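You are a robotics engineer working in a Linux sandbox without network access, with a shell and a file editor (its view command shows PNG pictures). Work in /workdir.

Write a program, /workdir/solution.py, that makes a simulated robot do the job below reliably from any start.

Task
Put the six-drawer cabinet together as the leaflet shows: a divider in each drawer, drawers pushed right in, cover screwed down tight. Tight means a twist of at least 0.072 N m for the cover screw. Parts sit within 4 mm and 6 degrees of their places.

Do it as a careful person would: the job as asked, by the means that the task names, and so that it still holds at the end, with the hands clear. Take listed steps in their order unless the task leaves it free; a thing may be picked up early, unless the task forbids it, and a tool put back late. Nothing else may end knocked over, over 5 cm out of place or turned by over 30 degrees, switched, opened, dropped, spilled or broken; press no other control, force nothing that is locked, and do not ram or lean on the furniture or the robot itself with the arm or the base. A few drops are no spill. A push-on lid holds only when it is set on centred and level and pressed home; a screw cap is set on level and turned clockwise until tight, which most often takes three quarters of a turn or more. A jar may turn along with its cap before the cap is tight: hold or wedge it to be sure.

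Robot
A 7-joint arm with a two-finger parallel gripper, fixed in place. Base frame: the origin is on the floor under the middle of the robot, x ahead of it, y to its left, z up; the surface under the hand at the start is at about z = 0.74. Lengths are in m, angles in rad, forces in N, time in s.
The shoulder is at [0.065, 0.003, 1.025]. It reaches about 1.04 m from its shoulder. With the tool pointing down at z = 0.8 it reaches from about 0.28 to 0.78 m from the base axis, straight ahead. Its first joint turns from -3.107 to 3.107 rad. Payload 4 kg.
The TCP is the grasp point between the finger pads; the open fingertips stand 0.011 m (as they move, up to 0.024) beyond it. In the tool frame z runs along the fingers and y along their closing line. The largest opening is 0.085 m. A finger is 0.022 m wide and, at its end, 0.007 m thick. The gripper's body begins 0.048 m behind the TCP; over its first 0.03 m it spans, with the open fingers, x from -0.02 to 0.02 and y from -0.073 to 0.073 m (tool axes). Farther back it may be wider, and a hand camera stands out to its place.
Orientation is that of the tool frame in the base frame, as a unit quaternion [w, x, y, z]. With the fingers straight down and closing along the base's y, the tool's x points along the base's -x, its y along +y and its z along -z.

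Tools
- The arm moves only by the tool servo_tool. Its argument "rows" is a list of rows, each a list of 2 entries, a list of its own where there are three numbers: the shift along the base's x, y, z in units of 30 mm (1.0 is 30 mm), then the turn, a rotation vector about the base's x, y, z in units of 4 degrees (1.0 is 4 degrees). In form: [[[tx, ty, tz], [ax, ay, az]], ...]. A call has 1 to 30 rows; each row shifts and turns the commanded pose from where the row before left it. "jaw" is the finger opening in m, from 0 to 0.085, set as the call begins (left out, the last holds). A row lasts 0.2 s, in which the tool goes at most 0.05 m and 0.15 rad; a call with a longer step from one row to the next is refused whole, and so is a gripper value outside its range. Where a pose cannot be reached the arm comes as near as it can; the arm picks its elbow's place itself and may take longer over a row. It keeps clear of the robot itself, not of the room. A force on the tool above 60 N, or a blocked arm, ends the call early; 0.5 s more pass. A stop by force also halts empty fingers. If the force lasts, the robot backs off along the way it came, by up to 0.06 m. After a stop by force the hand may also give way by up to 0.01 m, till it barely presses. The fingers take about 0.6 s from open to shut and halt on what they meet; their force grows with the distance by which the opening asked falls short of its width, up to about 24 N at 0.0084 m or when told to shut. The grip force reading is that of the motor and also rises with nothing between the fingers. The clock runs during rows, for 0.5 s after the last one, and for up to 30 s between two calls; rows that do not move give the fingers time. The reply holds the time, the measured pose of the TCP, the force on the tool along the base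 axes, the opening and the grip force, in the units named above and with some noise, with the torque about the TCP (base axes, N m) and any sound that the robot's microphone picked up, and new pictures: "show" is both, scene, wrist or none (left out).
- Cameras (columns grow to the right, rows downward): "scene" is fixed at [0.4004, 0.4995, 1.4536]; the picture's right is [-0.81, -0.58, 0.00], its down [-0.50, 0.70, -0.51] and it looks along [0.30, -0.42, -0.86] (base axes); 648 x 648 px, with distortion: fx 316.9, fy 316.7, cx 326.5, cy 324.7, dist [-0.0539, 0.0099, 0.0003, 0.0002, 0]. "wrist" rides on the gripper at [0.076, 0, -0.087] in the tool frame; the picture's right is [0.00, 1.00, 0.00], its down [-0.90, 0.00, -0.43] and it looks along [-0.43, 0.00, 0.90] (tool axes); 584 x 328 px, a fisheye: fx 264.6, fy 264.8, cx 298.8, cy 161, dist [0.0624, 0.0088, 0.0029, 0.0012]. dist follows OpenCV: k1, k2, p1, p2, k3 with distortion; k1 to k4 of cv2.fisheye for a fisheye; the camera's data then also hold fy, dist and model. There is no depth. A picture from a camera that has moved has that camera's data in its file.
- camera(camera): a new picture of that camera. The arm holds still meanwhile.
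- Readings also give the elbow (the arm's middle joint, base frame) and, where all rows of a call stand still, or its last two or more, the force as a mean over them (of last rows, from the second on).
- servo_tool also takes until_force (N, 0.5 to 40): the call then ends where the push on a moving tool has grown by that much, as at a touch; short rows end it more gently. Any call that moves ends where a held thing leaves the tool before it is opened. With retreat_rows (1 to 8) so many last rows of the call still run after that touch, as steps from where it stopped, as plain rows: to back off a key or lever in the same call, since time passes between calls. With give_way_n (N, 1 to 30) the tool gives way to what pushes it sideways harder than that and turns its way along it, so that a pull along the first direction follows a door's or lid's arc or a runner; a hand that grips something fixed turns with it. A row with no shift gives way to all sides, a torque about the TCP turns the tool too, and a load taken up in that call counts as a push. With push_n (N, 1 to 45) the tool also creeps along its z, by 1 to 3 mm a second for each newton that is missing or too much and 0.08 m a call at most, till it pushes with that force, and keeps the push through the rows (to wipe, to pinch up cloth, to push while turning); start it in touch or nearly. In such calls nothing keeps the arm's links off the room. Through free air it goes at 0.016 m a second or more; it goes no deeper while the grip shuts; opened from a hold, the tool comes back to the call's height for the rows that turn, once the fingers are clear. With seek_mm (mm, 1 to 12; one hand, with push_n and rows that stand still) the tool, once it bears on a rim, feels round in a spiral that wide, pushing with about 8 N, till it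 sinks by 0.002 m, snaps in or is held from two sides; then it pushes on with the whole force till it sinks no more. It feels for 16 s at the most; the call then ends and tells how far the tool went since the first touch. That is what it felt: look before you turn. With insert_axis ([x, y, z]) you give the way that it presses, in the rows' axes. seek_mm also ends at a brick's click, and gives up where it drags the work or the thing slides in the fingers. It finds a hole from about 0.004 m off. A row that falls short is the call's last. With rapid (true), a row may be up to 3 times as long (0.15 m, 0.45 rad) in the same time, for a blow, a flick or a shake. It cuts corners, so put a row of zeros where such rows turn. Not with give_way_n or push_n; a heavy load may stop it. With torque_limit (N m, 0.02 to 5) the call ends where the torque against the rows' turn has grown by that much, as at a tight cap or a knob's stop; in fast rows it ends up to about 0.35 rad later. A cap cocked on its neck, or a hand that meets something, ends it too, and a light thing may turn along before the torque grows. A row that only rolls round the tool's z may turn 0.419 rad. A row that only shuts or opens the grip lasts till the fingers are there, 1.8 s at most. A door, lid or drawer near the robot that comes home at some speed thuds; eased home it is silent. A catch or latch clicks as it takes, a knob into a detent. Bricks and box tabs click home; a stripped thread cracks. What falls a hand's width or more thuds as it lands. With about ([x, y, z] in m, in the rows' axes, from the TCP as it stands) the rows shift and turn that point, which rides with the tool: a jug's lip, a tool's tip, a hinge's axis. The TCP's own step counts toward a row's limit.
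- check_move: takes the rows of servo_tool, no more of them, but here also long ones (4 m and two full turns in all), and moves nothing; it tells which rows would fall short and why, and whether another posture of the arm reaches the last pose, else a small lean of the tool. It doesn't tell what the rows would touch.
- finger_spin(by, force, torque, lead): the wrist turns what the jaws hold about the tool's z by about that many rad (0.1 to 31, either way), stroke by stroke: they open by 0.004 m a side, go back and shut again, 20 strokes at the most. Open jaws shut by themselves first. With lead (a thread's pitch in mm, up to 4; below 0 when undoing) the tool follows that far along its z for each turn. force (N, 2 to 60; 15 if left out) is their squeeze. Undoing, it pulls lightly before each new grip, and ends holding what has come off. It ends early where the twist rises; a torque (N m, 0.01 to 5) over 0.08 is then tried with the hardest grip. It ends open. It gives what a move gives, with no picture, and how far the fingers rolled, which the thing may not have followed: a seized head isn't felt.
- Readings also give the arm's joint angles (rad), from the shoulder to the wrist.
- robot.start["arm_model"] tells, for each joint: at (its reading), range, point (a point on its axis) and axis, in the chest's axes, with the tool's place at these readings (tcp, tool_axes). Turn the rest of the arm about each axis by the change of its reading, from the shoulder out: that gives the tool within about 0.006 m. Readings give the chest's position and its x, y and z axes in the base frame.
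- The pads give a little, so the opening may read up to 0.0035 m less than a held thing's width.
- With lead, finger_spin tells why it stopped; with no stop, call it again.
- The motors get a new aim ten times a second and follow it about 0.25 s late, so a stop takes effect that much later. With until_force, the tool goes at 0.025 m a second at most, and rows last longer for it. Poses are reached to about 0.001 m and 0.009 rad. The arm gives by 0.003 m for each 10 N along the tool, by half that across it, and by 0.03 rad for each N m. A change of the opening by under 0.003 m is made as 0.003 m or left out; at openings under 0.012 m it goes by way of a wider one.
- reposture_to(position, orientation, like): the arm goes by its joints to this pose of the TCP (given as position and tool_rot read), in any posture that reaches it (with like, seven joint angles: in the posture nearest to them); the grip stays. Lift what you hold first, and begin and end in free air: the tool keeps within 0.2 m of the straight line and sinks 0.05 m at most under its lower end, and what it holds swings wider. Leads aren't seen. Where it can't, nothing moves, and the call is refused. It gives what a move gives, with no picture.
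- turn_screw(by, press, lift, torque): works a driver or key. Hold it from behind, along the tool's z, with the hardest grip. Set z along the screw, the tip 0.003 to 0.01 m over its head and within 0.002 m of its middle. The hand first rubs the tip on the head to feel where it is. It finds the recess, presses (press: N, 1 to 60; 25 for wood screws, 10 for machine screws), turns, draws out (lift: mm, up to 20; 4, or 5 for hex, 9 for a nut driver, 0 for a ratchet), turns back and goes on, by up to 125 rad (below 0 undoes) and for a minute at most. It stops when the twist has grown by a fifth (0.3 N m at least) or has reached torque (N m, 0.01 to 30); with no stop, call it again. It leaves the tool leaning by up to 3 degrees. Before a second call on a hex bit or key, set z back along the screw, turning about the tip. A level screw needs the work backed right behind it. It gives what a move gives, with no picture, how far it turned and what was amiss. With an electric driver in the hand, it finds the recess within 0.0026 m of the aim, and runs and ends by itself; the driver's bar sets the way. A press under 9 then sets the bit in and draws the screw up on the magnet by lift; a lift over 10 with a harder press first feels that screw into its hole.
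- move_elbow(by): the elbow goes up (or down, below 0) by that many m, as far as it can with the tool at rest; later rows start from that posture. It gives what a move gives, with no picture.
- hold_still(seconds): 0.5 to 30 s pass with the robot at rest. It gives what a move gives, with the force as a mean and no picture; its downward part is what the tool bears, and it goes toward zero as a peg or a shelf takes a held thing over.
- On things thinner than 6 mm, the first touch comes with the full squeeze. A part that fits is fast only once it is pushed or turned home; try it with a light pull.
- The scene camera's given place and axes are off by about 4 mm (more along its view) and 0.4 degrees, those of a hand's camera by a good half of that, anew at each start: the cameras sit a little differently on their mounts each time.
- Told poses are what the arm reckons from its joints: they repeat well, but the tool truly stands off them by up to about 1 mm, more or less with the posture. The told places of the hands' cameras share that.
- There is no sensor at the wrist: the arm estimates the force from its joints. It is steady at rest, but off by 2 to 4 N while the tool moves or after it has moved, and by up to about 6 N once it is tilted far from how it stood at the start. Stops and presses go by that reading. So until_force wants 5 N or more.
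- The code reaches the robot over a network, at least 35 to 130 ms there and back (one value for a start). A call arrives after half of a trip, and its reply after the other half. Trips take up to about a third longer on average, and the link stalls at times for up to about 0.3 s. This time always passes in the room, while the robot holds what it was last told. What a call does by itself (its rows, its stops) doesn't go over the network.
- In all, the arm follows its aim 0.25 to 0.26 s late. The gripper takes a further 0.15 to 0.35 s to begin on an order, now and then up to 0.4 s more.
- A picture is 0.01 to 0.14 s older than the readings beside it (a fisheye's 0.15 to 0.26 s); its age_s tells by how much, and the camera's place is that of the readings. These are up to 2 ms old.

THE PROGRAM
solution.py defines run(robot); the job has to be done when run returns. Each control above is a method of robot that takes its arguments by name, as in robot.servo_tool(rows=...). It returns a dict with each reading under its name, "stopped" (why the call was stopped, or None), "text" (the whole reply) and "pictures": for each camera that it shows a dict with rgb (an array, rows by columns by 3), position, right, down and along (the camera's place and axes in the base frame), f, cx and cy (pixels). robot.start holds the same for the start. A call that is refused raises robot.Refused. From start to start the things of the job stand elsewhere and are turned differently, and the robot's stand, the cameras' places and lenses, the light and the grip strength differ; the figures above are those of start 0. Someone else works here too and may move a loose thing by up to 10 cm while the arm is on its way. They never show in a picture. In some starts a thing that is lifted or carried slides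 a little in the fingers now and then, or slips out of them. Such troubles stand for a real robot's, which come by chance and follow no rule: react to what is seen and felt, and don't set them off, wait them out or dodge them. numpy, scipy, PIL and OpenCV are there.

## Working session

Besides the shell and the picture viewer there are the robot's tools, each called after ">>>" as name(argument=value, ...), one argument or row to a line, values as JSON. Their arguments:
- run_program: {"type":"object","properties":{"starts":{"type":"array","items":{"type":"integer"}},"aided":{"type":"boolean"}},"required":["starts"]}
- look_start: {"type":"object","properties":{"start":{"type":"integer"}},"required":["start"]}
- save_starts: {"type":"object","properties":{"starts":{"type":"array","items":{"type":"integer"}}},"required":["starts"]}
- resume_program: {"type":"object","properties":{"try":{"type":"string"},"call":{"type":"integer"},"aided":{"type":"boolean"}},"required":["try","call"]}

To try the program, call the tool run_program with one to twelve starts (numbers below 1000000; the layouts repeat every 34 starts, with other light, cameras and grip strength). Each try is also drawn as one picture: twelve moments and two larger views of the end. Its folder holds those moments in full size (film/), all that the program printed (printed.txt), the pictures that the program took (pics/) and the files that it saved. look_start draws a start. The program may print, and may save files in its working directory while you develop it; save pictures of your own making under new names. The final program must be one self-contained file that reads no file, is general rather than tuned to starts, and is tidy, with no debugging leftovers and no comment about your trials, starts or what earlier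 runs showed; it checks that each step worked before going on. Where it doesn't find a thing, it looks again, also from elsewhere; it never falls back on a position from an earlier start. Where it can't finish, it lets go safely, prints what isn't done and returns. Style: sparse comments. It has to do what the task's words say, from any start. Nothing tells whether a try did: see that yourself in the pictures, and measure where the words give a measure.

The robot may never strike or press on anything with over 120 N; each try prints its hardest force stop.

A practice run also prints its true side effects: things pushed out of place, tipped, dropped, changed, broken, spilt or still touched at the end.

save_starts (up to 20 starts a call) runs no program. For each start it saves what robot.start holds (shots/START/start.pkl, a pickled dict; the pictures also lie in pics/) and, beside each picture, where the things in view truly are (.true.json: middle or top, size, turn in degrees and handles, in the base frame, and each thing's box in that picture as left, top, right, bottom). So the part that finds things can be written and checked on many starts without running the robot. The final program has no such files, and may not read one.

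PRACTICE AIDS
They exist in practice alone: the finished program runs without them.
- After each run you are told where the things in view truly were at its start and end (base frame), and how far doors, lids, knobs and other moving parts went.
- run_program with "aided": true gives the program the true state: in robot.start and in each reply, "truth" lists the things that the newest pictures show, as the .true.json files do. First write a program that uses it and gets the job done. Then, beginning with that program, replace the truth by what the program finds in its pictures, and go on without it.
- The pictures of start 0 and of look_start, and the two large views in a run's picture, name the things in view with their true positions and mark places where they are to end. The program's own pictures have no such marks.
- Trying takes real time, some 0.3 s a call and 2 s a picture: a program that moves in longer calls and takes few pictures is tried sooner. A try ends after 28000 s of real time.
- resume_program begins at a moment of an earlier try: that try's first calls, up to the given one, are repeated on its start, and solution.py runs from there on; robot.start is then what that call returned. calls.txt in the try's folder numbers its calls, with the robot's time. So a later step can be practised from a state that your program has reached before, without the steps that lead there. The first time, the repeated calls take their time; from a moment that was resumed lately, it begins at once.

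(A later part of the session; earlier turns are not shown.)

```bash
cd /workdir && cat src/d_sight.py src/e_map.py
```

```text
# ---------------------------------------------------------------- pictures

# log(red / green) and log(blue / green), less the table's
TINTS = {'table': [(0, 0)], 'grey': [(-0.06, 0.15)], 'teal': [(-0.3, 0.28)], 'wood': [(0.2, -0.1)],
         'blue': [(-0.4, 0.75), (-0.7, 1.0)], 'yellow': [(0.2, -0.8), (0.22, -1.5)], 'other': [(-0.6, -0.3), (0.7, -0.3)]}
COLOURS = list(TINTS)


class View:
    """A picture of the wrist camera, with the tool's pose and the opening at that moment."""

    def __init__(self, reply, mount):
        self.lens = picture = reply['pictures']['wrist']
        self.width = reply['width']
        self.image = picture['rgb'].astype(np.float32)
        axes = Rotation.from_matrix(np.stack([picture['right'], picture['down'], picture['along']], 1)).as_matrix()
        self.tool = pose(reply['position'], axes @ MOUNT[:3, :3].T)
        self.camera = self.tool @ mount
        grain = np.abs(self.image - cv2.GaussianBlur(self.image, (0, 0), 2))
        self.faint = 0.8 + 1.1 * np.median(grain)
        self.labels = None

    def project(self, points):
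        p, lens = apply(inv(self.camera), points), self.lens
        r = np.hypot(p[..., 0], p[..., 1]) + 1e-12
        angle = np.arctan2(r, p[..., 2])
        scale = angle * np.polyval(list(lens['dist'][3::-1]) + [1], angle ** 2) / r
        return np.stack([p[..., 0] * scale * lens['f'] + lens['cx'], p[..., 1] * scale * lens['fy'] + lens['cy']], -1)

    def shows(self, points, others=(), border=4):
        """Which points lie in the picture, not hidden by the hand or the other parts."""
        pixels, eye = self.project(points), self.camera[:3, 3]
        seen = ((pixels > border) & (pixels < np.array(self.image.shape[1::-1]) - 1 - border)).all(1)
        for boxes, T in [(finger_boxes(self.width), self.tool)] + [(part.shape.boxes, part.pose) for part in others]:
            seen[seen] = ~hides(boxes, apply(inv(T), eye), apply(inv(T), points[seen]))
        return seen

    def tones(self, blur=1.2):
        """Per pixel: the two colour ratios and the brightness, as logarithms."""
        r, g, b = np.log(cv2.GaussianBlur(self.image, (0, 0), blur) + 3).transpose(2, 0, 1)
        return np.stack([r - g, b - g, g], -1)

    def colours(self, points, table):
        """The index in COLOURS of what the picture shows at these points."""
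        if self.labels is None:
            tones = self.tones() - table
            away = [np.min([np.linalg.norm(tones[..., :2] - tint, axis=-1) for tint in TINTS[name]], 0) for name in COLOURS]
            self.labels = np.argmin(away, 0)
            self.labels[(self.labels < 2) & (tones[..., 2] < -1.2)] = COLOURS.index('other')
        return self.labels[self.cells(self.project(points))]

    def cells(self, pixels):
        """Rows and columns of the nearest pixels."""
        pixels = np.clip(np.rint(pixels).astype(int), 0, np.array(self.image.shape[1::-1]) - 1)
        return pixels[..., 1], pixels[..., 0]

    def likeness(self, colour, table):
        """Per pixel, from -1 to 1, how much more it is like this colour than like any other, glare allowed for."""
        tones, white = self.tones(0.8) - table, np.array(TINTS['grey'][0])
        own = np.min([np.linalg.norm(tones[..., :2] - tint - glare * (white - tint), axis=-1) + 0.06 * glare
                      for tint in TINTS[colour] for glare in (0, 0.2, 0.4, 0.6)], 0)
        rest = np.min([np.linalg.norm(tones[..., :2] - tint, axis=-1) for name in COLOURS if name != colour for tint in TINTS[name]], 0)
        return np.where((colour == 'grey') & (tones[..., 2] < -1), -1, np.clip((rest - own) / 0.08, -1, 1))

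    def edges(self, parts):
        """For each of 12 directions, how far each pixel is from an edge that runs so and is none of the parts'."""
        smooth = cv2.GaussianBlur(self.image, (0, 0), 0.9)
        dx, dy = (cv2.Sobel(smooth, -1, *order, scale=1 / 8) for order in ((1, 0), (0, 1)))
        xx, yy, xy = ((a * b).sum(2) for a, b in ((dx, dx), (dy, dy), (dx, dy)))
        across, slope = 0.5 * np.arctan2(2 * xy, xx - yy), np.sqrt(xx + yy)
        grid, step = np.mgrid[:slope.shape[0], :slope.shape[1]], np.array([np.sin(across), np.cos(across)])
        ridge = slope > np.maximum(1.6 * self.faint, np.maximum(*(ndimage.map_coordinates(slope, grid + k * step, order=1) for k in (-1, 1))))
        known = np.zeros((12,) + slope.shape, np.uint8)
        for part in parts:
            edges = Edges(self, part.shape, part.pose, [other for other in parts if other is not part], 0, 9999)
            bins = np.rint(np.arctan2(*edges.normals.T[::-1]) * 12 / np.pi).astype(int) % 12
            known[(bins, *self.cells(edges.pixels))] = 1
        maps = []
        for i in range(12):
            along = ridge & (np.abs(wrap(2 * across - i * np.pi / 6)) < 0.55)
            old = cv2.dilate(known[i], np.ones((5, 5))) > 0
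            maps.append(np.minimum(*(cv2.distanceTransform(np.uint8(~mask), cv2.DIST_L2, 3) + extra
                                     for mask, extra in ((along & ~old, 0), (along, 1.5)))))
        return np.array(maps)

    def ground(self, size):
        """The picture without what is smaller than so many pixels, and how much each pixel stands out from that."""
        plain = copy.copy(self)
        plain.image, plain.labels = np.float32(cv2.medianBlur(np.uint8(self.image), size)), None
        return plain, np.abs(self.tones(0.8) - plain.tones(0.8)) @ np.float32([1, 2, 0.5])


def table_tone(views):
    tones = np.concatenate([view.tones(2)[10:200:3, 100:-100:3].reshape(-1, 3) for view in views])
    counts, *bins = np.histogram2d(tones[:, 0], tones[:, 1], 100, [[-1, 1], [-1, 1]])
    counts = ndimage.gaussian_filter(counts, 1)
    # The table is the most yellowish of the colours that fill much of the pictures.
    peaks = np.argwhere((counts == ndimage.maximum_filter(counts, 5)) & (counts > 0.3 * counts.max()))
    i, j = peaks[peaks[:, 1].argmin()]
    return np.median(tones[np.linalg.norm(tones[:, :2] - [bins[0][i] + 0.01, bins[1][j] + 0.01], axis=1) < 0.05], 0)


# ---------------------------------------------------------------- fitting a shape's edges to pictures

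class Edges:
    """The edges that a picture shows across a shape's outline, up to reach pixels from it."""

    def __init__(self, view, shape, T, others, reach, most=900):
        self.view = view
        local, tangents = shape.outline(apply(inv(T), view.camera[:3, 3]))
        points, tangents = apply(T, local), tangents @ T[:3, :3].T
        pixels = view.project(points)
        along = (view.project(points + 1e-3 * tangents) - pixels) / 1e-3
        length = np.linalg.norm(along, axis=1)
        keep = np.flatnonzero((isinstance(shape, Lines) | view.shows(points, others)) & (length > 2))
        keep = keep[::len(keep) // most + 1]
        self.local, self.pixels, self.normals = local[keep], pixels[keep], unit(along[keep])[:, ::-1] * [-1, 1]
        self.worth = np.minimum(2 * np.linalg.norm(np.cross(unit(points - view.camera[:3, 3]), unit(tangents)), axis=1), 1)[keep]
        along = unit(along[keep]) * np.clip(length[keep, None] / 10, 0.25, 1)
        steps = np.arange(-np.ceil(2 * reach) - 5, np.ceil(2 * reach) + 6) / 2
        self.offsets = steps[4:-4]
        self.peaks = self.strength = np.zeros((0, len(self.offsets)))
        if len(keep):
            xy = (self.pixels[:, None] + steps[:, None] * self.normals[:, None]).astype(np.float32)
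            profile = np.mean([cv2.remap(view.image, xy + np.float32(k * along[:, None]), None, cv2.INTER_CUBIC,
                                         borderMode=cv2.BORDER_REPLICATE) for k in (-2.4, -1.2, 0, 1.2, 2.4)], 0)
            slope = np.linalg.norm(2 * ndimage.gaussian_filter1d(profile, 1.3, axis=1, order=1), axis=2)[:, 3:-3]
            before, at, after = slope[:, :-2], slope[:, 1:-1], slope[:, 2:]
            self.peaks = self.offsets + 0.25 * (before - after) / np.minimum(before - 2 * at + after, -1e-6)
            self.strength = np.clip((at / view.faint - 1) / 2.5, 0, 1) * ((at > before) & (at >= after))

    def match(self, spread):
        """Takes the likeliest edge for each point; gives how many points' worth of the outline are borne out."""
        merit = self.strength * np.exp(-0.5 * (np.clip(self.peaks / spread, -9, 9)) ** 2)
        best = np.arange(len(merit)), merit.argmax(1)
        self.weights = self.strength[best]
        self.found = self.pixels + self.normals * np.where(self.weights > 0, self.peaks[best], 0)[:, None]
        return merit[best] @ self.worth

    def misfit(self, T, pivot):
        """Pixels from the outline to the matched edges, and how the outline answers to a nudge about the pivot."""
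        points = apply(T, self.local)
        pixels = self.view.project(points)
        pull = np.stack([((self.view.project(points + 1e-5 * axis) - pixels) * self.normals).sum(1) / 1e-5
                         for axis in pivot[:3, :3].T], 1)
        return ((self.found - pixels) * self.normals).sum(1), np.c_[pull, np.cross(apply(inv(pivot), points), pull)]

    def trust(self, miss, spread):
        return self.weights * self.worth / (1 + (miss / spread) ** 2) ** 2 / 0.7 ** 2


def slack(x=0.0, y=0.0, z=0.0, rx=0.0, ry=0.0, rz=0.0):
    """How far a pose may be off, in mm and degrees."""
    return np.array([x * MM, y * MM, z * MM, rx * DEG, ry * DEG, rz * DEG]) + 1e-7


def search(shape, T, views, doubt, pivot, others):
    """The nudge within the doubt that puts most of the outline on edges, tried over the three widest ways."""
    sets = [Edges(view, shape, T, others, 1, 900 // len(views)) for view in views]
    for edges in sets:
        edges.match(1)
    motion = np.concatenate([edges.misfit(T, pivot)[1] for edges in sets]) * doubt
    if len(motion) < 3:
        return np.zeros(6)
    travel = np.sqrt(np.mean(motion ** 2, 0))
    ways = np.argsort(-travel)[:3]
    counts = np.clip(np.ceil(travel[ways] / 0.6), 1, 14).astype(int)
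    blur = max(0.6, 0.8 * (travel[ways] / counts).max())
    reach = min(np.percentile(np.abs(motion[:, ways]).sum(1), 90) + 2, 45)
    sets = [Edges(view, shape, T, others, reach, 900 // len(views)) for view in views]
    strength = np.concatenate([edges.strength * edges.worth[:, None] for edges in sets])
    merit = ndimage.grey_dilation(np.log(strength + 1e-3), mode='nearest',
                                  structure=-0.5 * (np.arange(-12, 13)[None] / 2 / blur) ** 2)
    merit = np.exp(merit).astype(np.float32)
    merit[:, [0, -1]] = 0
    grid = np.array(list(itertools.product(*[np.linspace(-1, 1, 2 * n + 1) for n in counts])), np.float32)
    columns = np.float32(2 * motion[:, ways]) @ grid.T + np.float32(merit.shape[1] / 2)
    score = np.take_along_axis(merit, np.clip(columns, 0, merit.shape[1] - 1).astype(np.int32), 1).mean(0)
    step = np.zeros(6)
    step[ways] = grid[np.argmax(score * (1 - 0.03 * (grid ** 2).sum(1)))]
    return step * doubt


def fit(shape, T, views, doubt, pivot=None, others=()):
    """The pose near T that suits the pictures, the share of the outline that they bear out, and its point count."""
    pivot = T if pivot is None else pivot
    step = search(shape, T, views, doubt, pivot, others)
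    for spread in (1.5, 1.0, 0.7):
        sets = [Edges(view, shape, nudge(T, step, pivot), others, 2 * spread) for view in views]
        merit, count = sum(edges.match(spread) for edges in sets), sum(edges.worth.sum() for edges in sets)
        for _ in range(3):
            normal, pull = np.diag(4 / doubt ** 2), -4 * step / doubt ** 2
            for edges in sets:
                miss, motion = edges.misfit(nudge(T, step, pivot), pivot)
                weighed = motion.T * edges.trust(miss, spread)
                normal, pull = normal + weighed @ motion, pull + weighed @ miss
            step = step + np.linalg.solve(normal, pull)
    return nudge(T, step, pivot), merit / max(count, 8), count


def fit_held(shape, T, view, pivot, others):
    """As fit, for a part between the pads: it can slide and swivel along them, and hardly move across them."""
    best = fit(shape, T, [view], slack(1.5, 0.7, 1.2, 0.7, 1.2, 0.7), pivot, others)
    for swivel in (0, -5, 5, -10, 10, -16, 16):
        slid = fit(shape, nudge(T, slack(z=2, ry=swivel), pivot), [view], slack(6, 0.7, 6, 0.7, 3.5, 0.7), pivot, others)
        margin = 0.04 + 0.002 * abs(swivel)
        if slid[1] - margin > best[1]:
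            best = slid[0], slid[1] - margin, slid[2]
    return best


def plate_end(part, T, view, table):
    """How far along its length a plate seen edge-on stands from T, by the lower corner nearer the camera."""
    side, offsets = np.sign(apply(inv(T), view.camera[:3, 3])[0]), np.arange(-60, 61) * 1e-4
    points = apply(T, [[(side * (part.shape.high[0] + x), y * part.shape.high[1], 0) for y in (-0.4, 0, 0.4)] for x in offsets])
    profile = cv2.remap(view.image, np.float32(view.project(points)), None, cv2.INTER_CUBIC).mean(1)
    tones = np.log(np.maximum(ndimage.gaussian_filter1d(profile, 3, axis=0), 0) + 3)
    tints = tones[:, [0, 2]] - tones[:, [1]] - table[:2]
    change = np.linalg.norm(tints[20:] - tints[:-20], axis=1)
    edge = 10 + np.argmax(change >= max(0.6 * change.max(), 0.15))
    if change.max() < 0.15 or np.linalg.norm(tints[:edge - 9].mean(0) - TINTS[part.kind.colour][0]) > 0.3:
        return np.inf
    slope = np.linalg.norm(ndimage.gaussian_filter1d(profile, 3.5, axis=0, order=1), axis=1)
    return side * offsets[edge + np.argmax(slope[edge:edge + 13])]


def lying_screw(views, spot):
    """The pose of a screw that lies near a spot on a plain level, and how well its silhouette matches."""
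    xy = np.stack(np.mgrid[-56:57, -56:57], -1) * 0.5 * MM
    points = spot + np.dstack([xy, np.full(xy.shape[:2], 0.0033)])
    odd = np.mean([cv2.remap(np.minimum(view.ground(41)[1], 0.45), np.float32(view.project(points)), None, cv2.INTER_LINEAR)
                   for view in views], 0)
    best = -1, None
    for yaw in np.arange(0, 360, 5) * DEG:
        along, across = np.abs((xy[28:-28, 28:-28] @ turn(z=yaw)[:2, :2] - [[[[0, 0]]], [[[0.0067, 0]]]]) / MM).transpose(3, 0, 1, 2)
        out = np.minimum(np.maximum(along[0] - 8.7, across[0] - 2.1), np.maximum(along[1] - 2.4, across[1] - 4.15))
        score = cv2.matchTemplate(odd, np.float32(np.clip(0.5 - out, 0, 1)), cv2.TM_CCOEFF_NORMED, mask=np.float32(out < 4))
        cell = np.unravel_index(np.nan_to_num(score, posinf=0).argmax(), score.shape)
        best = max(best, (score[cell], flat(*spot + np.r_[xy[28:, 28:][cell], 0], yaw) @ LYING), key=lambda found: found[0])
    return best[::-1]


def support(shape, T, views, others=()):
    """The share of the outline that the pictures bear out; a middling one if little of it is seen."""
    sets = [Edges(view, shape, T, others, 2) for view in views]
    return (sum(edges.match(0.8) for edges in sets) + 3) / (sum(edges.worth.sum() for edges in sets) + 10)


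def facing(shape, T, views, others=()):
    """By how much the pictures favour the pose over the same turned about."""
< truncated lines 253-268 >
    pads = [Edges(view, PADS, fit(PADS, view.tool, [view], slack(5, 5, 8))[0], (), 2) for view in views[::2]]
    for spread in (8, 3, 1.5, 1.0, 0.7, 0.7):
        if spread < 1.5:
            sets = [Edges(views[i], parts[j].shape, parts[j].pose, others, 2 * spread) for i, j, _, others in pairs]
        normal, pull = np.diag(1 / doubt ** 2), -state / doubt ** 2
        for (i, j, _, _), edges in zip(pairs, sets):
            edges.match(min(spread, 1))
            miss, by_part = edges.misfit(parts[j].pose, places[j])
            by_mount, by_arm = (-edges.misfit(parts[j].pose, pivot)[1] for pivot in (views[i].camera, tools[i]))
            motion = np.c_[by_mount, by_part[:, 2], by_arm, by_part]
            columns = np.r_[0:7, 7 + 6 * i + np.arange(6), 7 + 6 * (len(views) + j) + np.arange(6)]
            weighed = motion.T * edges.trust(miss, spread)
            normal[np.ix_(columns, columns)] += weighed @ motion
            pull[columns] += weighed @ miss
        for edges, step in zip(pads, state[7:].reshape(-1, 6)[::2]):
            edges.match(1)
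            miss, motion = edges.misfit(nudge(edges.view.tool, step, edges.view.tool), edges.view.camera)
            normal[:6, :6] += motion.T * edges.trust(miss, spread) @ motion
            pull[:6] -= motion.T * edges.trust(miss, spread) @ miss
        state += np.linalg.solve(normal, pull)
        steps, fixed = state[7:].reshape(-1, 6), nudge(mount, state[:6], mount)
        for view, tool, step in zip(views, tools, steps):
            view.camera = nudge(tool, step, tool) @ fixed
        for part, place, step in zip(parts, places, steps[len(views):]):
            part.move_to(shift(z=state[6]) @ nudge(place, step, place))
    return fixed, height + state[6]


# ---------------------------------------------------------------- finding a part that lies anyhow

def evidence(views, points, colour, table, parts):
    """Per point, from -1 to 1, how far the pictures tell of something of this colour that is none of the parts."""
    votes = np.array([np.float32(view.likeness(colour, table))[view.cells(view.project(points))] for view in views])
    some = np.flatnonzero((votes > 0.3).sum(0) > len(views) // 8)
    votes, voters = votes[:, some], np.full(len(some), 0.25 * len(views))
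    for view, vote in zip(views, votes):
        eye, seen = view.camera[:3, 3], view.shows(points[some], parts)
        vote *= seen
        new = view.shows(eye + 3 * (points[some[vote > 0]] - eye), [part for part in parts if part.kind.colour == colour])
        vote[vote > 0] *= np.where(new, 1, 0.25)
        voters += 0.75 * seen
    total = np.full(len(points), -1.0)
    total[some] = np.maximum((np.minimum(votes, 1.5 * votes).sum(0) - 0.5) / voters, -1)
    return total


class Search:
    """Anneals many poses of a shape toward those that fill a field of evidence and put their edges on the pictures'."""

    def __init__(self, shape, field, origin, cell, views, parts):
        self.shape, self.field, self.origin, self.cell = shape, field, origin, cell
        self.views = [(view, view.edges(parts)) for view in views]
        self.middle = (shape.points.min(0) + shape.points.max(0)) / 2 * UP
        self.radius = np.linalg.norm(shape.high - shape.centre)
        chosen = np.linspace(0, len(shape.points) - 1, 60).astype(int)
        self.edge, self.tangents = shape.points[chosen] - self.middle, unit(shape.tangents[chosen])
        pull = np.minimum(0.7 * cell, shape.high - shape.centre)
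        inner = np.r_[shape.points[chosen], (shape.points[chosen[::2]] + shape.points[chosen[::-2]]) / 2]
        self.inner = np.clip(inner, shape.low + pull, shape.high - pull) - self.middle

    def score(self, R, at, blur):
        """blur is how far a pose may be off."""
        turned = R.as_matrix().transpose(0, 2, 1)
        cells = (self.inner @ turned + at[:, None] - self.origin) / self.cell
        score = ndimage.map_coordinates(self.field, cells.transpose(2, 0, 1), order=1, cval=-1).mean(1)
        points, tangents = self.edge @ turned + at[:, None], self.tangents @ turned
        for view, distances in self.views if blur < 0.15 * self.radius else ():
            pixels = view.project(points)
            along = view.project(points + 1e-4 * tangents) - pixels
            bins = np.rint(np.arctan2(along[..., 0], -along[..., 1]) * 12 / np.pi).astype(int) % 12
            near = 1 / (1 + (distances[(bins, *view.cells(pixels))] / (1 + blur * 600)) ** 2)
            score += 1.5 * near.mean(1) / len(self.views)
        return score

    def poses(self):
        """The distinct poses that come out, the best first."""
        rng = np.random.default_rng(0)
        marked = ndimage.gaussian_filter(np.maximum(self.field, 0), self.radius / self.cell / 4).ravel() ** 3 + 1e-15
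        cells = np.unravel_index(rng.choice(len(marked), 30000, p=marked / marked.sum()), self.field.shape)
        at, R = self.origin + self.cell * np.c_[cells], Rotation.from_quat(rng.normal(size=(30000, 4)))
        scores = self.score(R, at, self.radius)
        for stage, spread in enumerate(np.geomspace(0.3, 0.006, 24)):
            keep = np.argsort(-scores)[:max(16, int(500 * 0.8 ** stage))]
            noise = rng.normal(size=(len(keep), 30, 6)) * spread * (np.arange(30) > 0)[:, None]
            at = (at[keep, None] + 0.5 * self.radius * noise[..., :3]).reshape(-1, 3)
            R = Rotation.from_rotvec(noise[..., 3:].reshape(-1, 3)) * R[np.repeat(keep, 30)]
            scores = self.score(R, at, spread * self.radius)
            best = scores.reshape(-1, 30).argmax(1) + 30 * np.arange(len(keep))
            R, at, scores = R[best], at[best], scores[best]
        found = []
        for i in np.argsort(-scores):
            T = pose(at[i], R[i].as_matrix()) @ pose(-self.middle)
            corners = cKDTree(apply(T, self.shape.corners))
            if all(corners.query(apply(other, self.shape.corners))[0].max() > 0.004 for other in found):
                found.append(T)
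        return found

    def filled(self, T):
        return self.score(Rotation.from_matrix(T[None, :3, :3]), apply(T, [self.middle]), self.radius)[0]


def locate(part, views, far_views, spot, height, table, parts):
    """The pose of a part that lies anyhow near a spot, and how well the pictures bear it out."""
    shape = part.shape
    radius = np.linalg.norm(shape.high - shape.centre)
    cell, reach = min(0.004, radius / 14), 1.2 * radius + 0.025
    origin = np.r_[spot[:2] - reach, max(height - cell / 2, spot[2] - reach)]
    grid = np.stack(np.mgrid[tuple(slice(a, b, cell) for a, b in zip(origin, spot + reach))], -1)
    points = grid.reshape(-1, 3)
    field = evidence(views + far_views, points, part.kind.colour, table, parts)
    for other in parts:
        field[field > -1] -= inside(other.shape.boxes, apply(inv(other.pose), points[field > -1]), -cell / 2)
    search = Search(shape, (field - (points[:, 2] < height)).reshape(grid.shape[:3]), origin, cell, views, parts)
    middle, best = pose(search.middle), (-1, None)
    for guess in search.poses()[:3]:
        guesses = [guess @ middle @ turn(*np.pi * axis) @ inv(middle) for axis in np.r_[np.zeros((1, 3)), np.eye(3)]]
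        for T in [max(guesses, key=lambda T: T[2, 2])] if part.kind.holder else guesses:
            for doubt in (slack(2, 2, 2, 0.5, 0.5, 0.5), slack(1, 1, 1, 2, 2, 2)):
                T, share, count = fit(shape, T, views, doubt, T @ middle, parts)
            sunk = max(0, height - 0.003 - apply(T, shape.boxes.transpose(0, 2, 1))[..., 2].min())
            merit = share * count / (count + 15) + min(0, search.filled(T) - 0.1) - 30 * sunk + 0.02 * T[2, 2]
            best = max(best, (merit, T), key=lambda option: option[0])
    return best[::-1]


# ---------------------------------------------------------------- the table seen from above

CELL = 0.004
GRID = np.stack(np.meshgrid(np.arange(0, 1.15, CELL), np.arange(-0.75, 0.85, CELL), indexing='ij'), -1)


def cells_at(z):
    return np.c_[GRID.reshape(-1, 2), np.full(GRID[..., 0].size, z)]


def cells_under(points):
    cells = np.clip(np.rint((points[:, :2] - GRID[0, 0]) / CELL).astype(int), 0, np.array(GRID.shape[:2]) - 1)
    return cells[:, 0], cells[:, 1]


def footprint(shape, T, margin=0.0):
    """The cells under a shape, and within the margin of it."""
    corners = apply(T, shape.corners + margin * np.sign(shape.corners - shape.centre))
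    hull = cv2.convexHull(np.int32(16 * (corners[:, :2] - GRID[0, 0]) / CELL)[:, ::-1].copy())
    return cv2.fillConvexPoly(np.zeros(GRID.shape[:2], np.uint8), hull, 1, shift=4) > 0


class Plan:
    """The colours that a set of pictures shows on levels above the table."""

    def __init__(self, views, height, table):
        self.views, self.height, self.table, self.levels = views, height, table, {}

    def level(self, z):
        if z not in self.levels:
            points = cells_at(self.height + z)
            labels = [np.where(view.shows(points), view.colours(points, self.table), -1) for view in self.views]
            self.levels[z] = np.array(labels, np.int8).reshape(-1, *GRID.shape[:2])
        return self.levels[z]

    def share(self, colours, heights):
        """Per cell, the share of the pictures that show one of the colours; zero where none looks."""
        labels = np.concatenate([self.level(z) for z in heights])
        return np.isin(labels, [COLOURS.index(c) for c in colours]).sum(0) / np.maximum((labels >= 0).sum(0), 1)

    def top(self):
        """The cells of the table top, with what stands on it."""
        patches, _ = ndimage.label(ndimage.binary_opening(self.share(['table'], [0]) > 0.6, iterations=2))
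        patch = patches == 1 + np.bincount(patches.ravel(), minlength=2)[1:].argmax()
        cells = np.argwhere(patch & np.outer(*(patch.sum(axis) > 0.25 * patch.sum(axis).max() for axis in (1, 0))))
        inside = np.zeros(patches.shape, np.uint8)
        if len(cells):
            cv2.fillConvexPoly(inside, cv2.convexHull(cells[:, ::-1].astype(np.int32)), 1)
        return inside > 0

    def bare_round(self, shape, T):
        """The share of the cells round a standing shape where the table shows."""
        return np.mean(self.share(['table'], [0])[footprint(shape, T, 0.014) & ~footprint(shape, T, 0.004)] > 0.2)

    def clutter(self, parts):
        """Points over covered table that no picture sees past, to the table or to one of the parts."""
        bare = np.any([self.share(['table'], [0]) > 0.3] + [footprint(part.shape, part.pose, 0.004) for part in parts], 0)
        space = np.stack([cells_at(self.height + z).reshape(*bare.shape, 3)[::2, ::2] for z in np.arange(0.012, 0.25, 0.012)])
        solid, sights = np.tile((self.top() & ~bare)[::2, ::2], (len(space), 1, 1)), np.zeros(space.shape[:3], int)
        for view in self.views:
            points = space[solid]
            shown = view.shows(points)
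            past = shown & (view.colours(points, self.table) == 0)
            for part in parts:
                box, eye = np.c_[part.shape.low - 0.005, part.shape.high + 0.005], view.camera[:3, 3]
                ray = np.flatnonzero(shown & ~past)
                past[ray] = hides(box[None], apply(inv(part.pose), eye), apply(inv(part.pose), 9 * points[ray] - 8 * eye))
            sights[solid] += shown
            solid[solid.copy()] = ~past
        lumps = ndimage.label(solid & (sights > 1))[0]
        return cKDTree(space[(lumps > 0) & np.isin(lumps, lumps[0])])

    def oblongs(self, colours, heights, size, count):
        """The poses (up to a half turn) of the patches most like an oblong of this size and colour."""
        fill = np.float32(np.clip((self.share(colours, heights) - 0.35) / 0.5, 0, 1))
        xy = np.stack(np.meshgrid(*[np.arange(-40, 41) * CELL] * 2, indexing='ij'), -1)
        yaws, scores = np.arange(0, 180, 4) * DEG, []
        for yaw in yaws:
            out = (np.abs(xy @ turn(z=yaw)[:2, :2]) - np.array(size) / 2).max(2)
            inner, outer = np.clip(0.5 - out / CELL, 0, 1), np.clip(3.5 - out / CELL, 0, 1)
            scores.append(cv2.filter2D(fill, -1, np.float32(inner / inner.sum() - 0.8 * (outer - inner) / (outer - inner).sum())))
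        best, which, found = np.max(scores, 0) * self.top(), np.argmax(scores, 0), []
        while len(found) < count and best.max() > 0.25:
            cell = np.unravel_index(best.argmax(), best.shape)
            found.append(flat(*GRID[cell], self.height, yaws[which[cell]]))
            local = (GRID - GRID[cell]) @ found[-1][:2, :2]
            best[(np.abs(local) < np.array(size) / 2 + 0.4 * min(size)).all(2)] = 0
        return found

    def strays(self, part, parts, fixtures, area):
        """Spots in the area where the part's colour shows beside the known parts, the likeliest first."""
        cells = np.argwhere((self.top() & area)[::2, ::2])
        heights = self.height + np.arange(0.002, 0.14, 0.006)
        points = np.concatenate([np.c_[GRID[2 * cells[:, 0], 2 * cells[:, 1]], np.full(len(cells), z)] for z in heights])
        marks = np.maximum(evidence(self.views, points, part.kind.colour, self.table, parts) - 0.15, 0)
        marks[marks > 0] *= np.where(fixtures.query(points[marks > 0], distance_upper_bound=0.02)[0] < 1, 0.02, 1)
        field = np.zeros(GRID[::2, ::2].shape[:2] + heights.shape)
        field[cells[:, 0], cells[:, 1]] = marks.reshape(len(heights), -1).T
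        field = ndimage.gaussian_filter(field, np.linalg.norm(part.shape.high - part.shape.centre) / 0.022, mode='constant')
        peaks = np.argwhere((field == ndimage.maximum_filter(field, 5)) & (field > 0.002))
        spots = np.c_[GRID[2 * peaks[:, 0], 2 * peaks[:, 1]], heights[peaks[:, 2]]]
        return spots[np.argsort(-field[tuple(peaks.T)] / (0.02 + np.sum((spots - part.centre)[:, :2] ** 2, 1)))]

    def specks(self, colour, z, left_out):
        """Small spots on a plain ground of this colour and level, each after its clarity."""
        points, total, count = cells_at(self.height + z + 0.003), 0, 0
        for view in self.views:
            ground, odd = view.ground(17)
            odd = cv2.GaussianBlur(np.minimum(odd, 0.7), (0, 0), 1.5)
            plain = (view.shows(points) & (ground.colours(points, self.table) == COLOURS.index(colour))).reshape(left_out.shape)
            pixels = np.float32(view.project(points)).reshape(GRID.shape)
            total, count = total + plain / (cv2.remap(odd, pixels, None, cv2.INTER_LINEAR) + 0.02) ** 2, count + plain
        odd = np.where(left_out, 0.08, np.where(count > 1, np.sqrt(count / (total + 1e-6)), 0.7))
        ring = np.abs(np.hypot(*np.mgrid[-5:6, -5:6]) - 4.7) < 0.6
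        clarity = (odd / ndimage.percentile_filter(odd, 75, footprint=ring)) * (count > 1) * self.top() * ~left_out
        cells = np.argwhere((clarity == ndimage.maximum_filter(clarity, 5)) & (clarity > 1.8))
        return [(clarity[i, j], np.r_[GRID[i, j], self.height + z]) for i, j in cells]
```

```bash
cd /workdir && sed -n 1,290p src/f_cell.py
```

```text
# ---------------------------------------------------------------- looking, taking and putting

class Mishap(Exception):
    """A step did not go as meant."""


class Slid(Mishap):
    """A part is not held as planned, but nothing else is amiss."""


def handful(ways, count, *ranks):
    """The cheapest of the ways whose grips suit a stance of each rank, no two of one sort."""
    sorts = {}
    for way in sorted(ways, key=lambda way: way[0]):
        if way[1].sort not in sorts and all(any(way[1].suits(stance, 0) for stance in stances) for stances in ranks):
            sorts[way[1].sort] = way
    return list(sorts.values())[:count]


class Bench:
    """The arm with its camera, and what is known of the things on the table."""

    def __init__(self, robot):
        self.robot, self.arm = robot, Arm(robot)
        self.mount, self.height = MOUNT, 0.74
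        self.tone, self.plan, self.room, self.clutter, self.fixtures = None, None, None, None, None
        self.offsets = itertools.cycle((0, 9, -9))
        self.frame, rack, stand = Part('frame'), Part('rack'), Part('stand')
        self.kit = [self.frame, Part('cover')] + [Part(colour + ' drawer') for colour in ('blue', 'yellow') for _ in BAYS]
        self.kit += [rack, stand, Part('shelf'), Part('back panel', shift(z=0.005), stand)]
        self.kit += [Part('divider', shift(0, y * MM, 0.005), rack) for y in SLOTS]
        self.parts, self.worked = [], np.zeros((0, 1, 2), np.int32)
        self.held, self.hold, self.grip, self.origin = None, None, None, None

    def named(self, name):
        return [part for part in self.parts if part.name == name]

    def near(self, part):
        return [other for other in self.parts if other is not part and np.linalg.norm(other.centre - part.centre) < 0.3]

    def move(self, *goals, **options):
        arrived = self.arm.move(*goals, **options)
        part = self.held
        if part:
            part.move_to(self.arm.tool @ self.hold)
            if self.arm.width < 0.4 * self.grip.width:
                self.held = None
                self.lose(part, 'has slipped out')
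        return arrived

    def lose(self, part, why):
        part.rest_on(None)
        part.fallen = True
        raise Mishap('the %s %s' % (part.name, why))

    def go(self, *goals, **options):
        if not self.move(*goals, **options):
            why = self.arm.stopped
            self.move(*self.arm.way_back(), pace=0.02)
            raise Mishap('the arm was stopped: %s' % why)

    def look(self, *goals, **options):
        self.go(*goals, rest=2, show='wrist', **options)
        return self.view()

    def view(self):
        return View(self.arm.reply, self.mount)

    def route(self, goal):
        """A way over everything on the table; a held part goes no higher than that needs."""
        if not self.held:
            return self.arm.route(goal, lambda T: self.height + 0.22 - T[2, 3])
        points = np.r_[hand(self.grip.width)[1][::5], apply(self.hold, self.held.shape.points[::5])]
        top = max(apply(part.pose, part.shape.corners)[:, 2].max() for part in self.parts if part is not self.held)

        def rise(T):
            need = max(top, self.height + 0.09) + 0.022 - apply(T, points)[:, 2].min()
            while self.clutter.query(apply(shift(z=max(0, need)) @ T, points), distance_upper_bound=0.02)[0].min() < 1:
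                need = max(0, need) + 0.02
            return need

        return self.arm.route(goal, rise)

    def camera_at(self, at, yaw, pitch):
        R = turn(z=yaw) @ turn(y=pitch * DEG) @ DOWN
        return self.arm.within_reach(pose(at - R[:3, :3] @ MOUNT[:3, 3]) @ R)

    def eye_on(self, point, distance, swing=0, pitch=20, above=-8):
        """The tool's pose that shows a point so many degrees above the picture's middle; swing turns it from the easiest side."""
        yaw = np.pi + self.arm.kin.polar(point)[1] + swing * DEG
        along = (turn(z=yaw) @ turn(y=(pitch + above) * DEG) @ DOWN @ MOUNT)[:3, 2]
        T = self.camera_at(point - distance * along, yaw, pitch)
        return T if pitch <= 0 or self.arm.kin.strain(T) < 0.9 else self.eye_on(point, distance, swing, pitch - 5, above)

    def scan(self):
        """Pictures of the whole table from high up, each time from other places."""
        views, offset = [], next(self.offsets)
        for bearing, radius, pitch in [(-35, 0.54, 30), (-10, 0.58, 35), (15, 0.58, 35), (38, 0.6, 37), (60, 0.54, 28),
                                       (65, 0.38, 16), (35, 0.48, 22), (20, 0.36, 15), (0, 0.48, 22), (-25, 0.38, 16)]:
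            bearing = (bearing + offset) * DEG
            at = np.r_[self.arm.kin.shoulder[:2] + radius * np.array([np.cos(bearing), np.sin(bearing)]), self.height + 0.4]
            goal = self.camera_at(at, np.pi + bearing, pitch)
            if not views:
                self.straighten(goal)
            views.append(self.look(goal, jaw=0.085))
        if self.tone is None:
            self.tone = table_tone(views)
        self.plan = Plan(views, self.height, self.tone)

    def straighten(self, goal):
        """Goes to a high pose and brings the elbow up there."""
        if self.arm.tool[2, 3] < self.height + 0.28:
            self.go(*self.route(goal))
        if np.abs(self.arm.joints - self.arm.kin.joints(self.arm.tool))[[0, 2]].max() > 0.5:
            self.arm.reposture(goal)

    def spot(self, shape, T, doubt):
        """Fits a standing shape to the pictures of the plan that show most of it; gives its pose and a score."""
        corners = apply(T, shape.corners)
        views = sorted(self.plan.views, key=lambda view: (-view.shows(corners, self.parts).sum(), gap(view.camera, T)[0]))
        T, share, _ = fit(shape, T, views[:4], doubt, others=self.parts)
        return T, share * min(1, 0.3 + self.plan.bare_round(shape, T))

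    def find(self, part):
        """Looks in the plan for a part, with what it bears: first where it was, then wherever its colours show."""
        kind, shape = part.kind, part.whole()
        size, middle = kind.foot[:2, 1] - kind.foot[:2, 0], kind.foot[:2].mean(1)
        T, score = self.spot(shape, part.pose, slack(5, 5, 0, rz=3)) if part.pose[2, 3] else (None, 0)
        if score < 0.42:
            for place in self.plan.oblongs({rider.kind.colour for rider in part.family()}, kind.levels, size, 6):
                if any(other.shape.covers(apply(inv(other.pose), place[None, :3, 3]))[0] for other in self.parts):
                    continue
                for along, half in itertools.product((0, -0.022, 0.022), [np.eye(4)] + [ABOUT] * (kind.shape is RACK)):
                    if score < 0.52 or half is ABOUT and not along:
                        guess = place @ half @ shift(*np.eye(2)[size.argmax()] * along - middle)
                        T, score = max((T, score), self.spot(shape, guess, slack(14, 14, 0, rz=8)), key=lambda r: r[1])
                if score > 0.52:
                    break
            if score > 0.3 and not kind.even and kind.shape is not RACK and facing(shape, T, self.plan.views, self.parts) < 0:
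                T = T @ ABOUT
        if score > 0.33:
            part.move_to(T)
            self.parts += part.family()
        return score

    def examine(self, part, spot, far_views=()):
        """Looks closely for a part that may lie anyhow near a spot; tells whether it is there."""
        self.parts = [other for other in self.parts if other not in part.family()]
        views = self.eyes_on(spot, 0.13 + np.linalg.norm(part.shape.high - part.shape.low) * 0.8, 4)
        T, merit = locate(part, views, list(far_views), spot, self.height, self.tone, self.parts)
        if merit < 0.5:
            return False
        centre = pose(apply(T, part.shape.centre))
        level = nudge(T, np.r_[0, 0, 0, np.cross(T[:3, :3] @ np.round(T[2, :3]), UP)], centre)
        level = shift(z=self.height - apply(level, part.shape.corners)[:, 2].min()) @ level
        part.fallen = True
        if np.abs(T[2, :3]).max() > 0.98 and np.abs(apply(level - T, part.shape.corners)).max() < 2 * MM:
            T = fit(part.shape, level, views, slack(1.5, 1.5, 0, rz=2), centre, self.parts)[0]
            part.fallen = bool(part.kind.holder) or T[2, 2] < 0.9
        for holder in self.named(part.kind.holder):
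            along = apply(inv(holder.pose), centre[:3, 3])[0]
            for seat in (holder.pose @ shift(along) @ seat for seat in SEATS[holder.name]):
                if abs(along) < 0.02 and cKDTree(apply(seat, part.shape.corners)).query(apply(T, part.shape.corners))[0].max() < 0.004:
                    T, part.fallen = seat, False
                    part.rest_on(holder)
        part.move_to(T)
        self.parts += part.family()
        return True

    def hunt(self, part):
        self.parts = [other for other in self.parts if other not in part.family()]
        self.clutter = self.plan.clutter(self.parts)
        spots = list(self.plan.strays(part, self.parts, self.fixtures or cKDTree([UP]), self.workplace(0.14))[:3])
        if part.fallen:
            spots.insert(1, np.r_[part.centre[:2], self.height + 0.03])
        return any(self.examine(part, spot, self.plan.views) for spot in spots)

    def workplace(self, margin):
        """The cells within the margin of the area where parts have stood."""
        for part in self.parts:
            corners = (apply(part.pose, part.shape.corners)[:, :2] - GRID[0, 0]) / CELL
            self.worked = cv2.convexHull(np.concatenate([self.worked, np.int32(corners[:, None, ::-1])]))
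        if not len(self.worked):
            raise Mishap('no part is to be seen')
        outside = cv2.fillConvexPoly(np.ones(GRID.shape[:2], np.uint8), self.worked, 0)
        return cv2.distanceTransform(outside, cv2.DIST_L2, 5) < margin / CELL

    def survey(self):
        """Locates all parts anew, and calibrates the camera on them whenever the frame has a new place."""
        self.scan()
        fallen = [part for part in self.kit if part.fallen]
        standing = [part for part in self.kit if not part.base and not part.fallen]
        self.parts = [part for part in self.parts if part.root() not in fallen]
        fallen = [part for part in fallen if self.hunt(part)]
        before, self.parts = self.frame.pose, [part for root in fallen for part in root.family()]
        for part in standing:
            self.find(part)
        if self.frame in self.parts and gap(before, self.frame.pose)[0] > 0.01:
            close = [self.look(*self.route(self.eye_on(self.frame.centre, 0.27, swing, pitch)))
                     for swing, pitch in ((-110, 10), (-40, 25), (40, 25), (110, 10))]
            self.mount, self.height = calibrate(self.plan.views + close, self.parts, self.mount, self.height)
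            for part in self.parts:
                if part.shape in (FRAME, DRAWER) and part in standing:
                    if facing(part.whole(), part.pose, close + self.plan.views * (part is not self.frame), self.near(part)) < 0:
                        part.move_to(part.pose @ ABOUT)
            self.plan = Plan(self.plan.views, self.height, self.tone)
            for part in standing:
                if part not in self.parts:
                    self.find(part)
        self.room = ndimage.binary_dilation(self.plan.top(), iterations=10) & self.workplace(0.25) | self.workplace(0.1)
        self.room |= np.linalg.norm(GRID - self.arm.kin.shoulder[:2], axis=2) < 0.4
        for part in standing:
            if part not in self.parts and part.kind.grips:
                self.hunt(part)
        self.clutter = self.plan.clutter(self.parts)
        self.fixtures = self.fixtures or self.clutter

    def clash(self, T, width, part=None):
        """How much the hand at this pose would run into parts other than this one, or into space not seen to be free."""
        points = apply(T, hand(width)[1])
        hits, close = sum((contacts(other.shape, inv(other.pose) @ T, width, (-0.8 * MM, 2.5 * MM)) for other in self.parts
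                           if other is not part and np.linalg.norm(other.centre - T[:3, 3]) < 0.4), np.zeros(2))
        hits += np.sum((points[:, 2] < self.height - MM) | ~self.room[cells_under(points)])
        unknown = np.sum(self.clutter.query(points, distance_upper_bound=0.012)[0] < 1)
        return 3 * (hits > 0) + 0.05 * hits + 0.5 * (close > 0) + min(0.02 * close, 0.5) + 0.7 * (unknown > 0) + 0.02 * unknown

    def strain(self, T):
        return max(self.arm.kin.strain(T), self.arm.kin.strain(shift(z=0.06) @ T))

    def eyes_on(self, point, distance, count=2):
        """Clear pictures of a point from different sides, as near as there is room."""
        options, chosen = [], []
        for far, swing, pitch in itertools.product((0, 0.04, 0.08, 0.13), range(-135, 136, 45), (-35, -12, 10)):
            T = self.eye_on(point, distance + far, swing, pitch, 9)
            eye = apply(T, self.mount[:3, 3])
            hidden = any(hides(part.shape.boxes, apply(inv(part.pose), eye), apply(inv(part.pose), [point + 0.005 * UP]))[0]
                         for part in self.parts if part.shape is not SCREW)
            clash = self.clash(shift(z=-0.015) @ T, 0.05)
            cost = 10 * far + 2 * self.arm.kin.strain(T) ** 2 + 2 * hidden + 2 * clash
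            if self.arm.kin.strain(T) < 1 and clash < 3:
                options.append((cost + abs(pitch) / 80, unit(eye - point), T))
        if not options:
            raise Mishap('there is no room to look closely')
        while len(chosen) < count:
            chosen.append(min(options, key=lambda option: option[0]
                              - 3 * min([np.linalg.norm(option[1] - other[1]) for other in chosen], default=0)))
        return [self.look(*self.route(T), jaw=0.05) for T in sorted((option[2] for option in chosen), key=self.arm.kin.winding)]

    def ways_to(self, part, seats):
        """The grips that can bring a part to one of its seats, as (cost, grip, seat)."""
        ways = []
        for grip in part.kind.grips:
            costs = []
            for seat in seats:
                end = seat @ grip.pose
                if part.shape is SCREW:
                    extra = self.clash(end, grip.opening, part)
                else:
                    # From over a side wall the camera would not see into the cabinet.
                    extra = 0.5 * (abs(apply(inv(self.frame.pose) @ end, MOUNT[:3, 3])[0]) > 0.1)
                if self.strain(end) <= 1:
                    costs.append((self.strain(end) + extra + grip.cost + 0.05 * abs(self.arm.kin.joints(end)[6]), grip, seat))
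            ways += sorted(costs, key=lambda way: way[0])[:1]
        return ways

    def choose(self, part, place, ways):
        """The cheapest of the ways for a part that has this pose."""
        options = []
        for cost, grip, end in ways:
            start = place @ grip.pose
            if grip.suits(place, self.height) and self.strain(start) <= 1:
                options.append((cost + self.strain(start) + 0.05 * abs(self.arm.kin.joints(start)[6]), grip, end))
        best = np.inf, None, None
        for cost, grip, end in sorted(options, key=lambda option: option[0]):
            if cost < best[0]:
                start = place @ grip.pose
                cost += max(self.clash(T, grip.opening, part) for T in (start, start @ shift(z=-0.055), shift(z=0.05) @ start))
                best = min(best, (cost, grip, end), key=lambda option: option[0])
        return best

    def measure(self, part, view, doubt):
        """Fits a standing part to a picture, first as one with all that it is joined to."""
        root = part.root()
        others = [other for other in self.near(root) if other.root() is not root]
        if root.shape is SCREW and doubt[0] > 2 * MM:
            root.move_to(lying_screw([view], np.r_[root.centre[:2], root.pose[2, 3] - LYING[2, 3]])[0])
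            doubt = slack(1, 1, 0, rz=3)
        T, share, count = fit(root.whole(), root.pose, [view], doubt, pose(root.centre), others)
```

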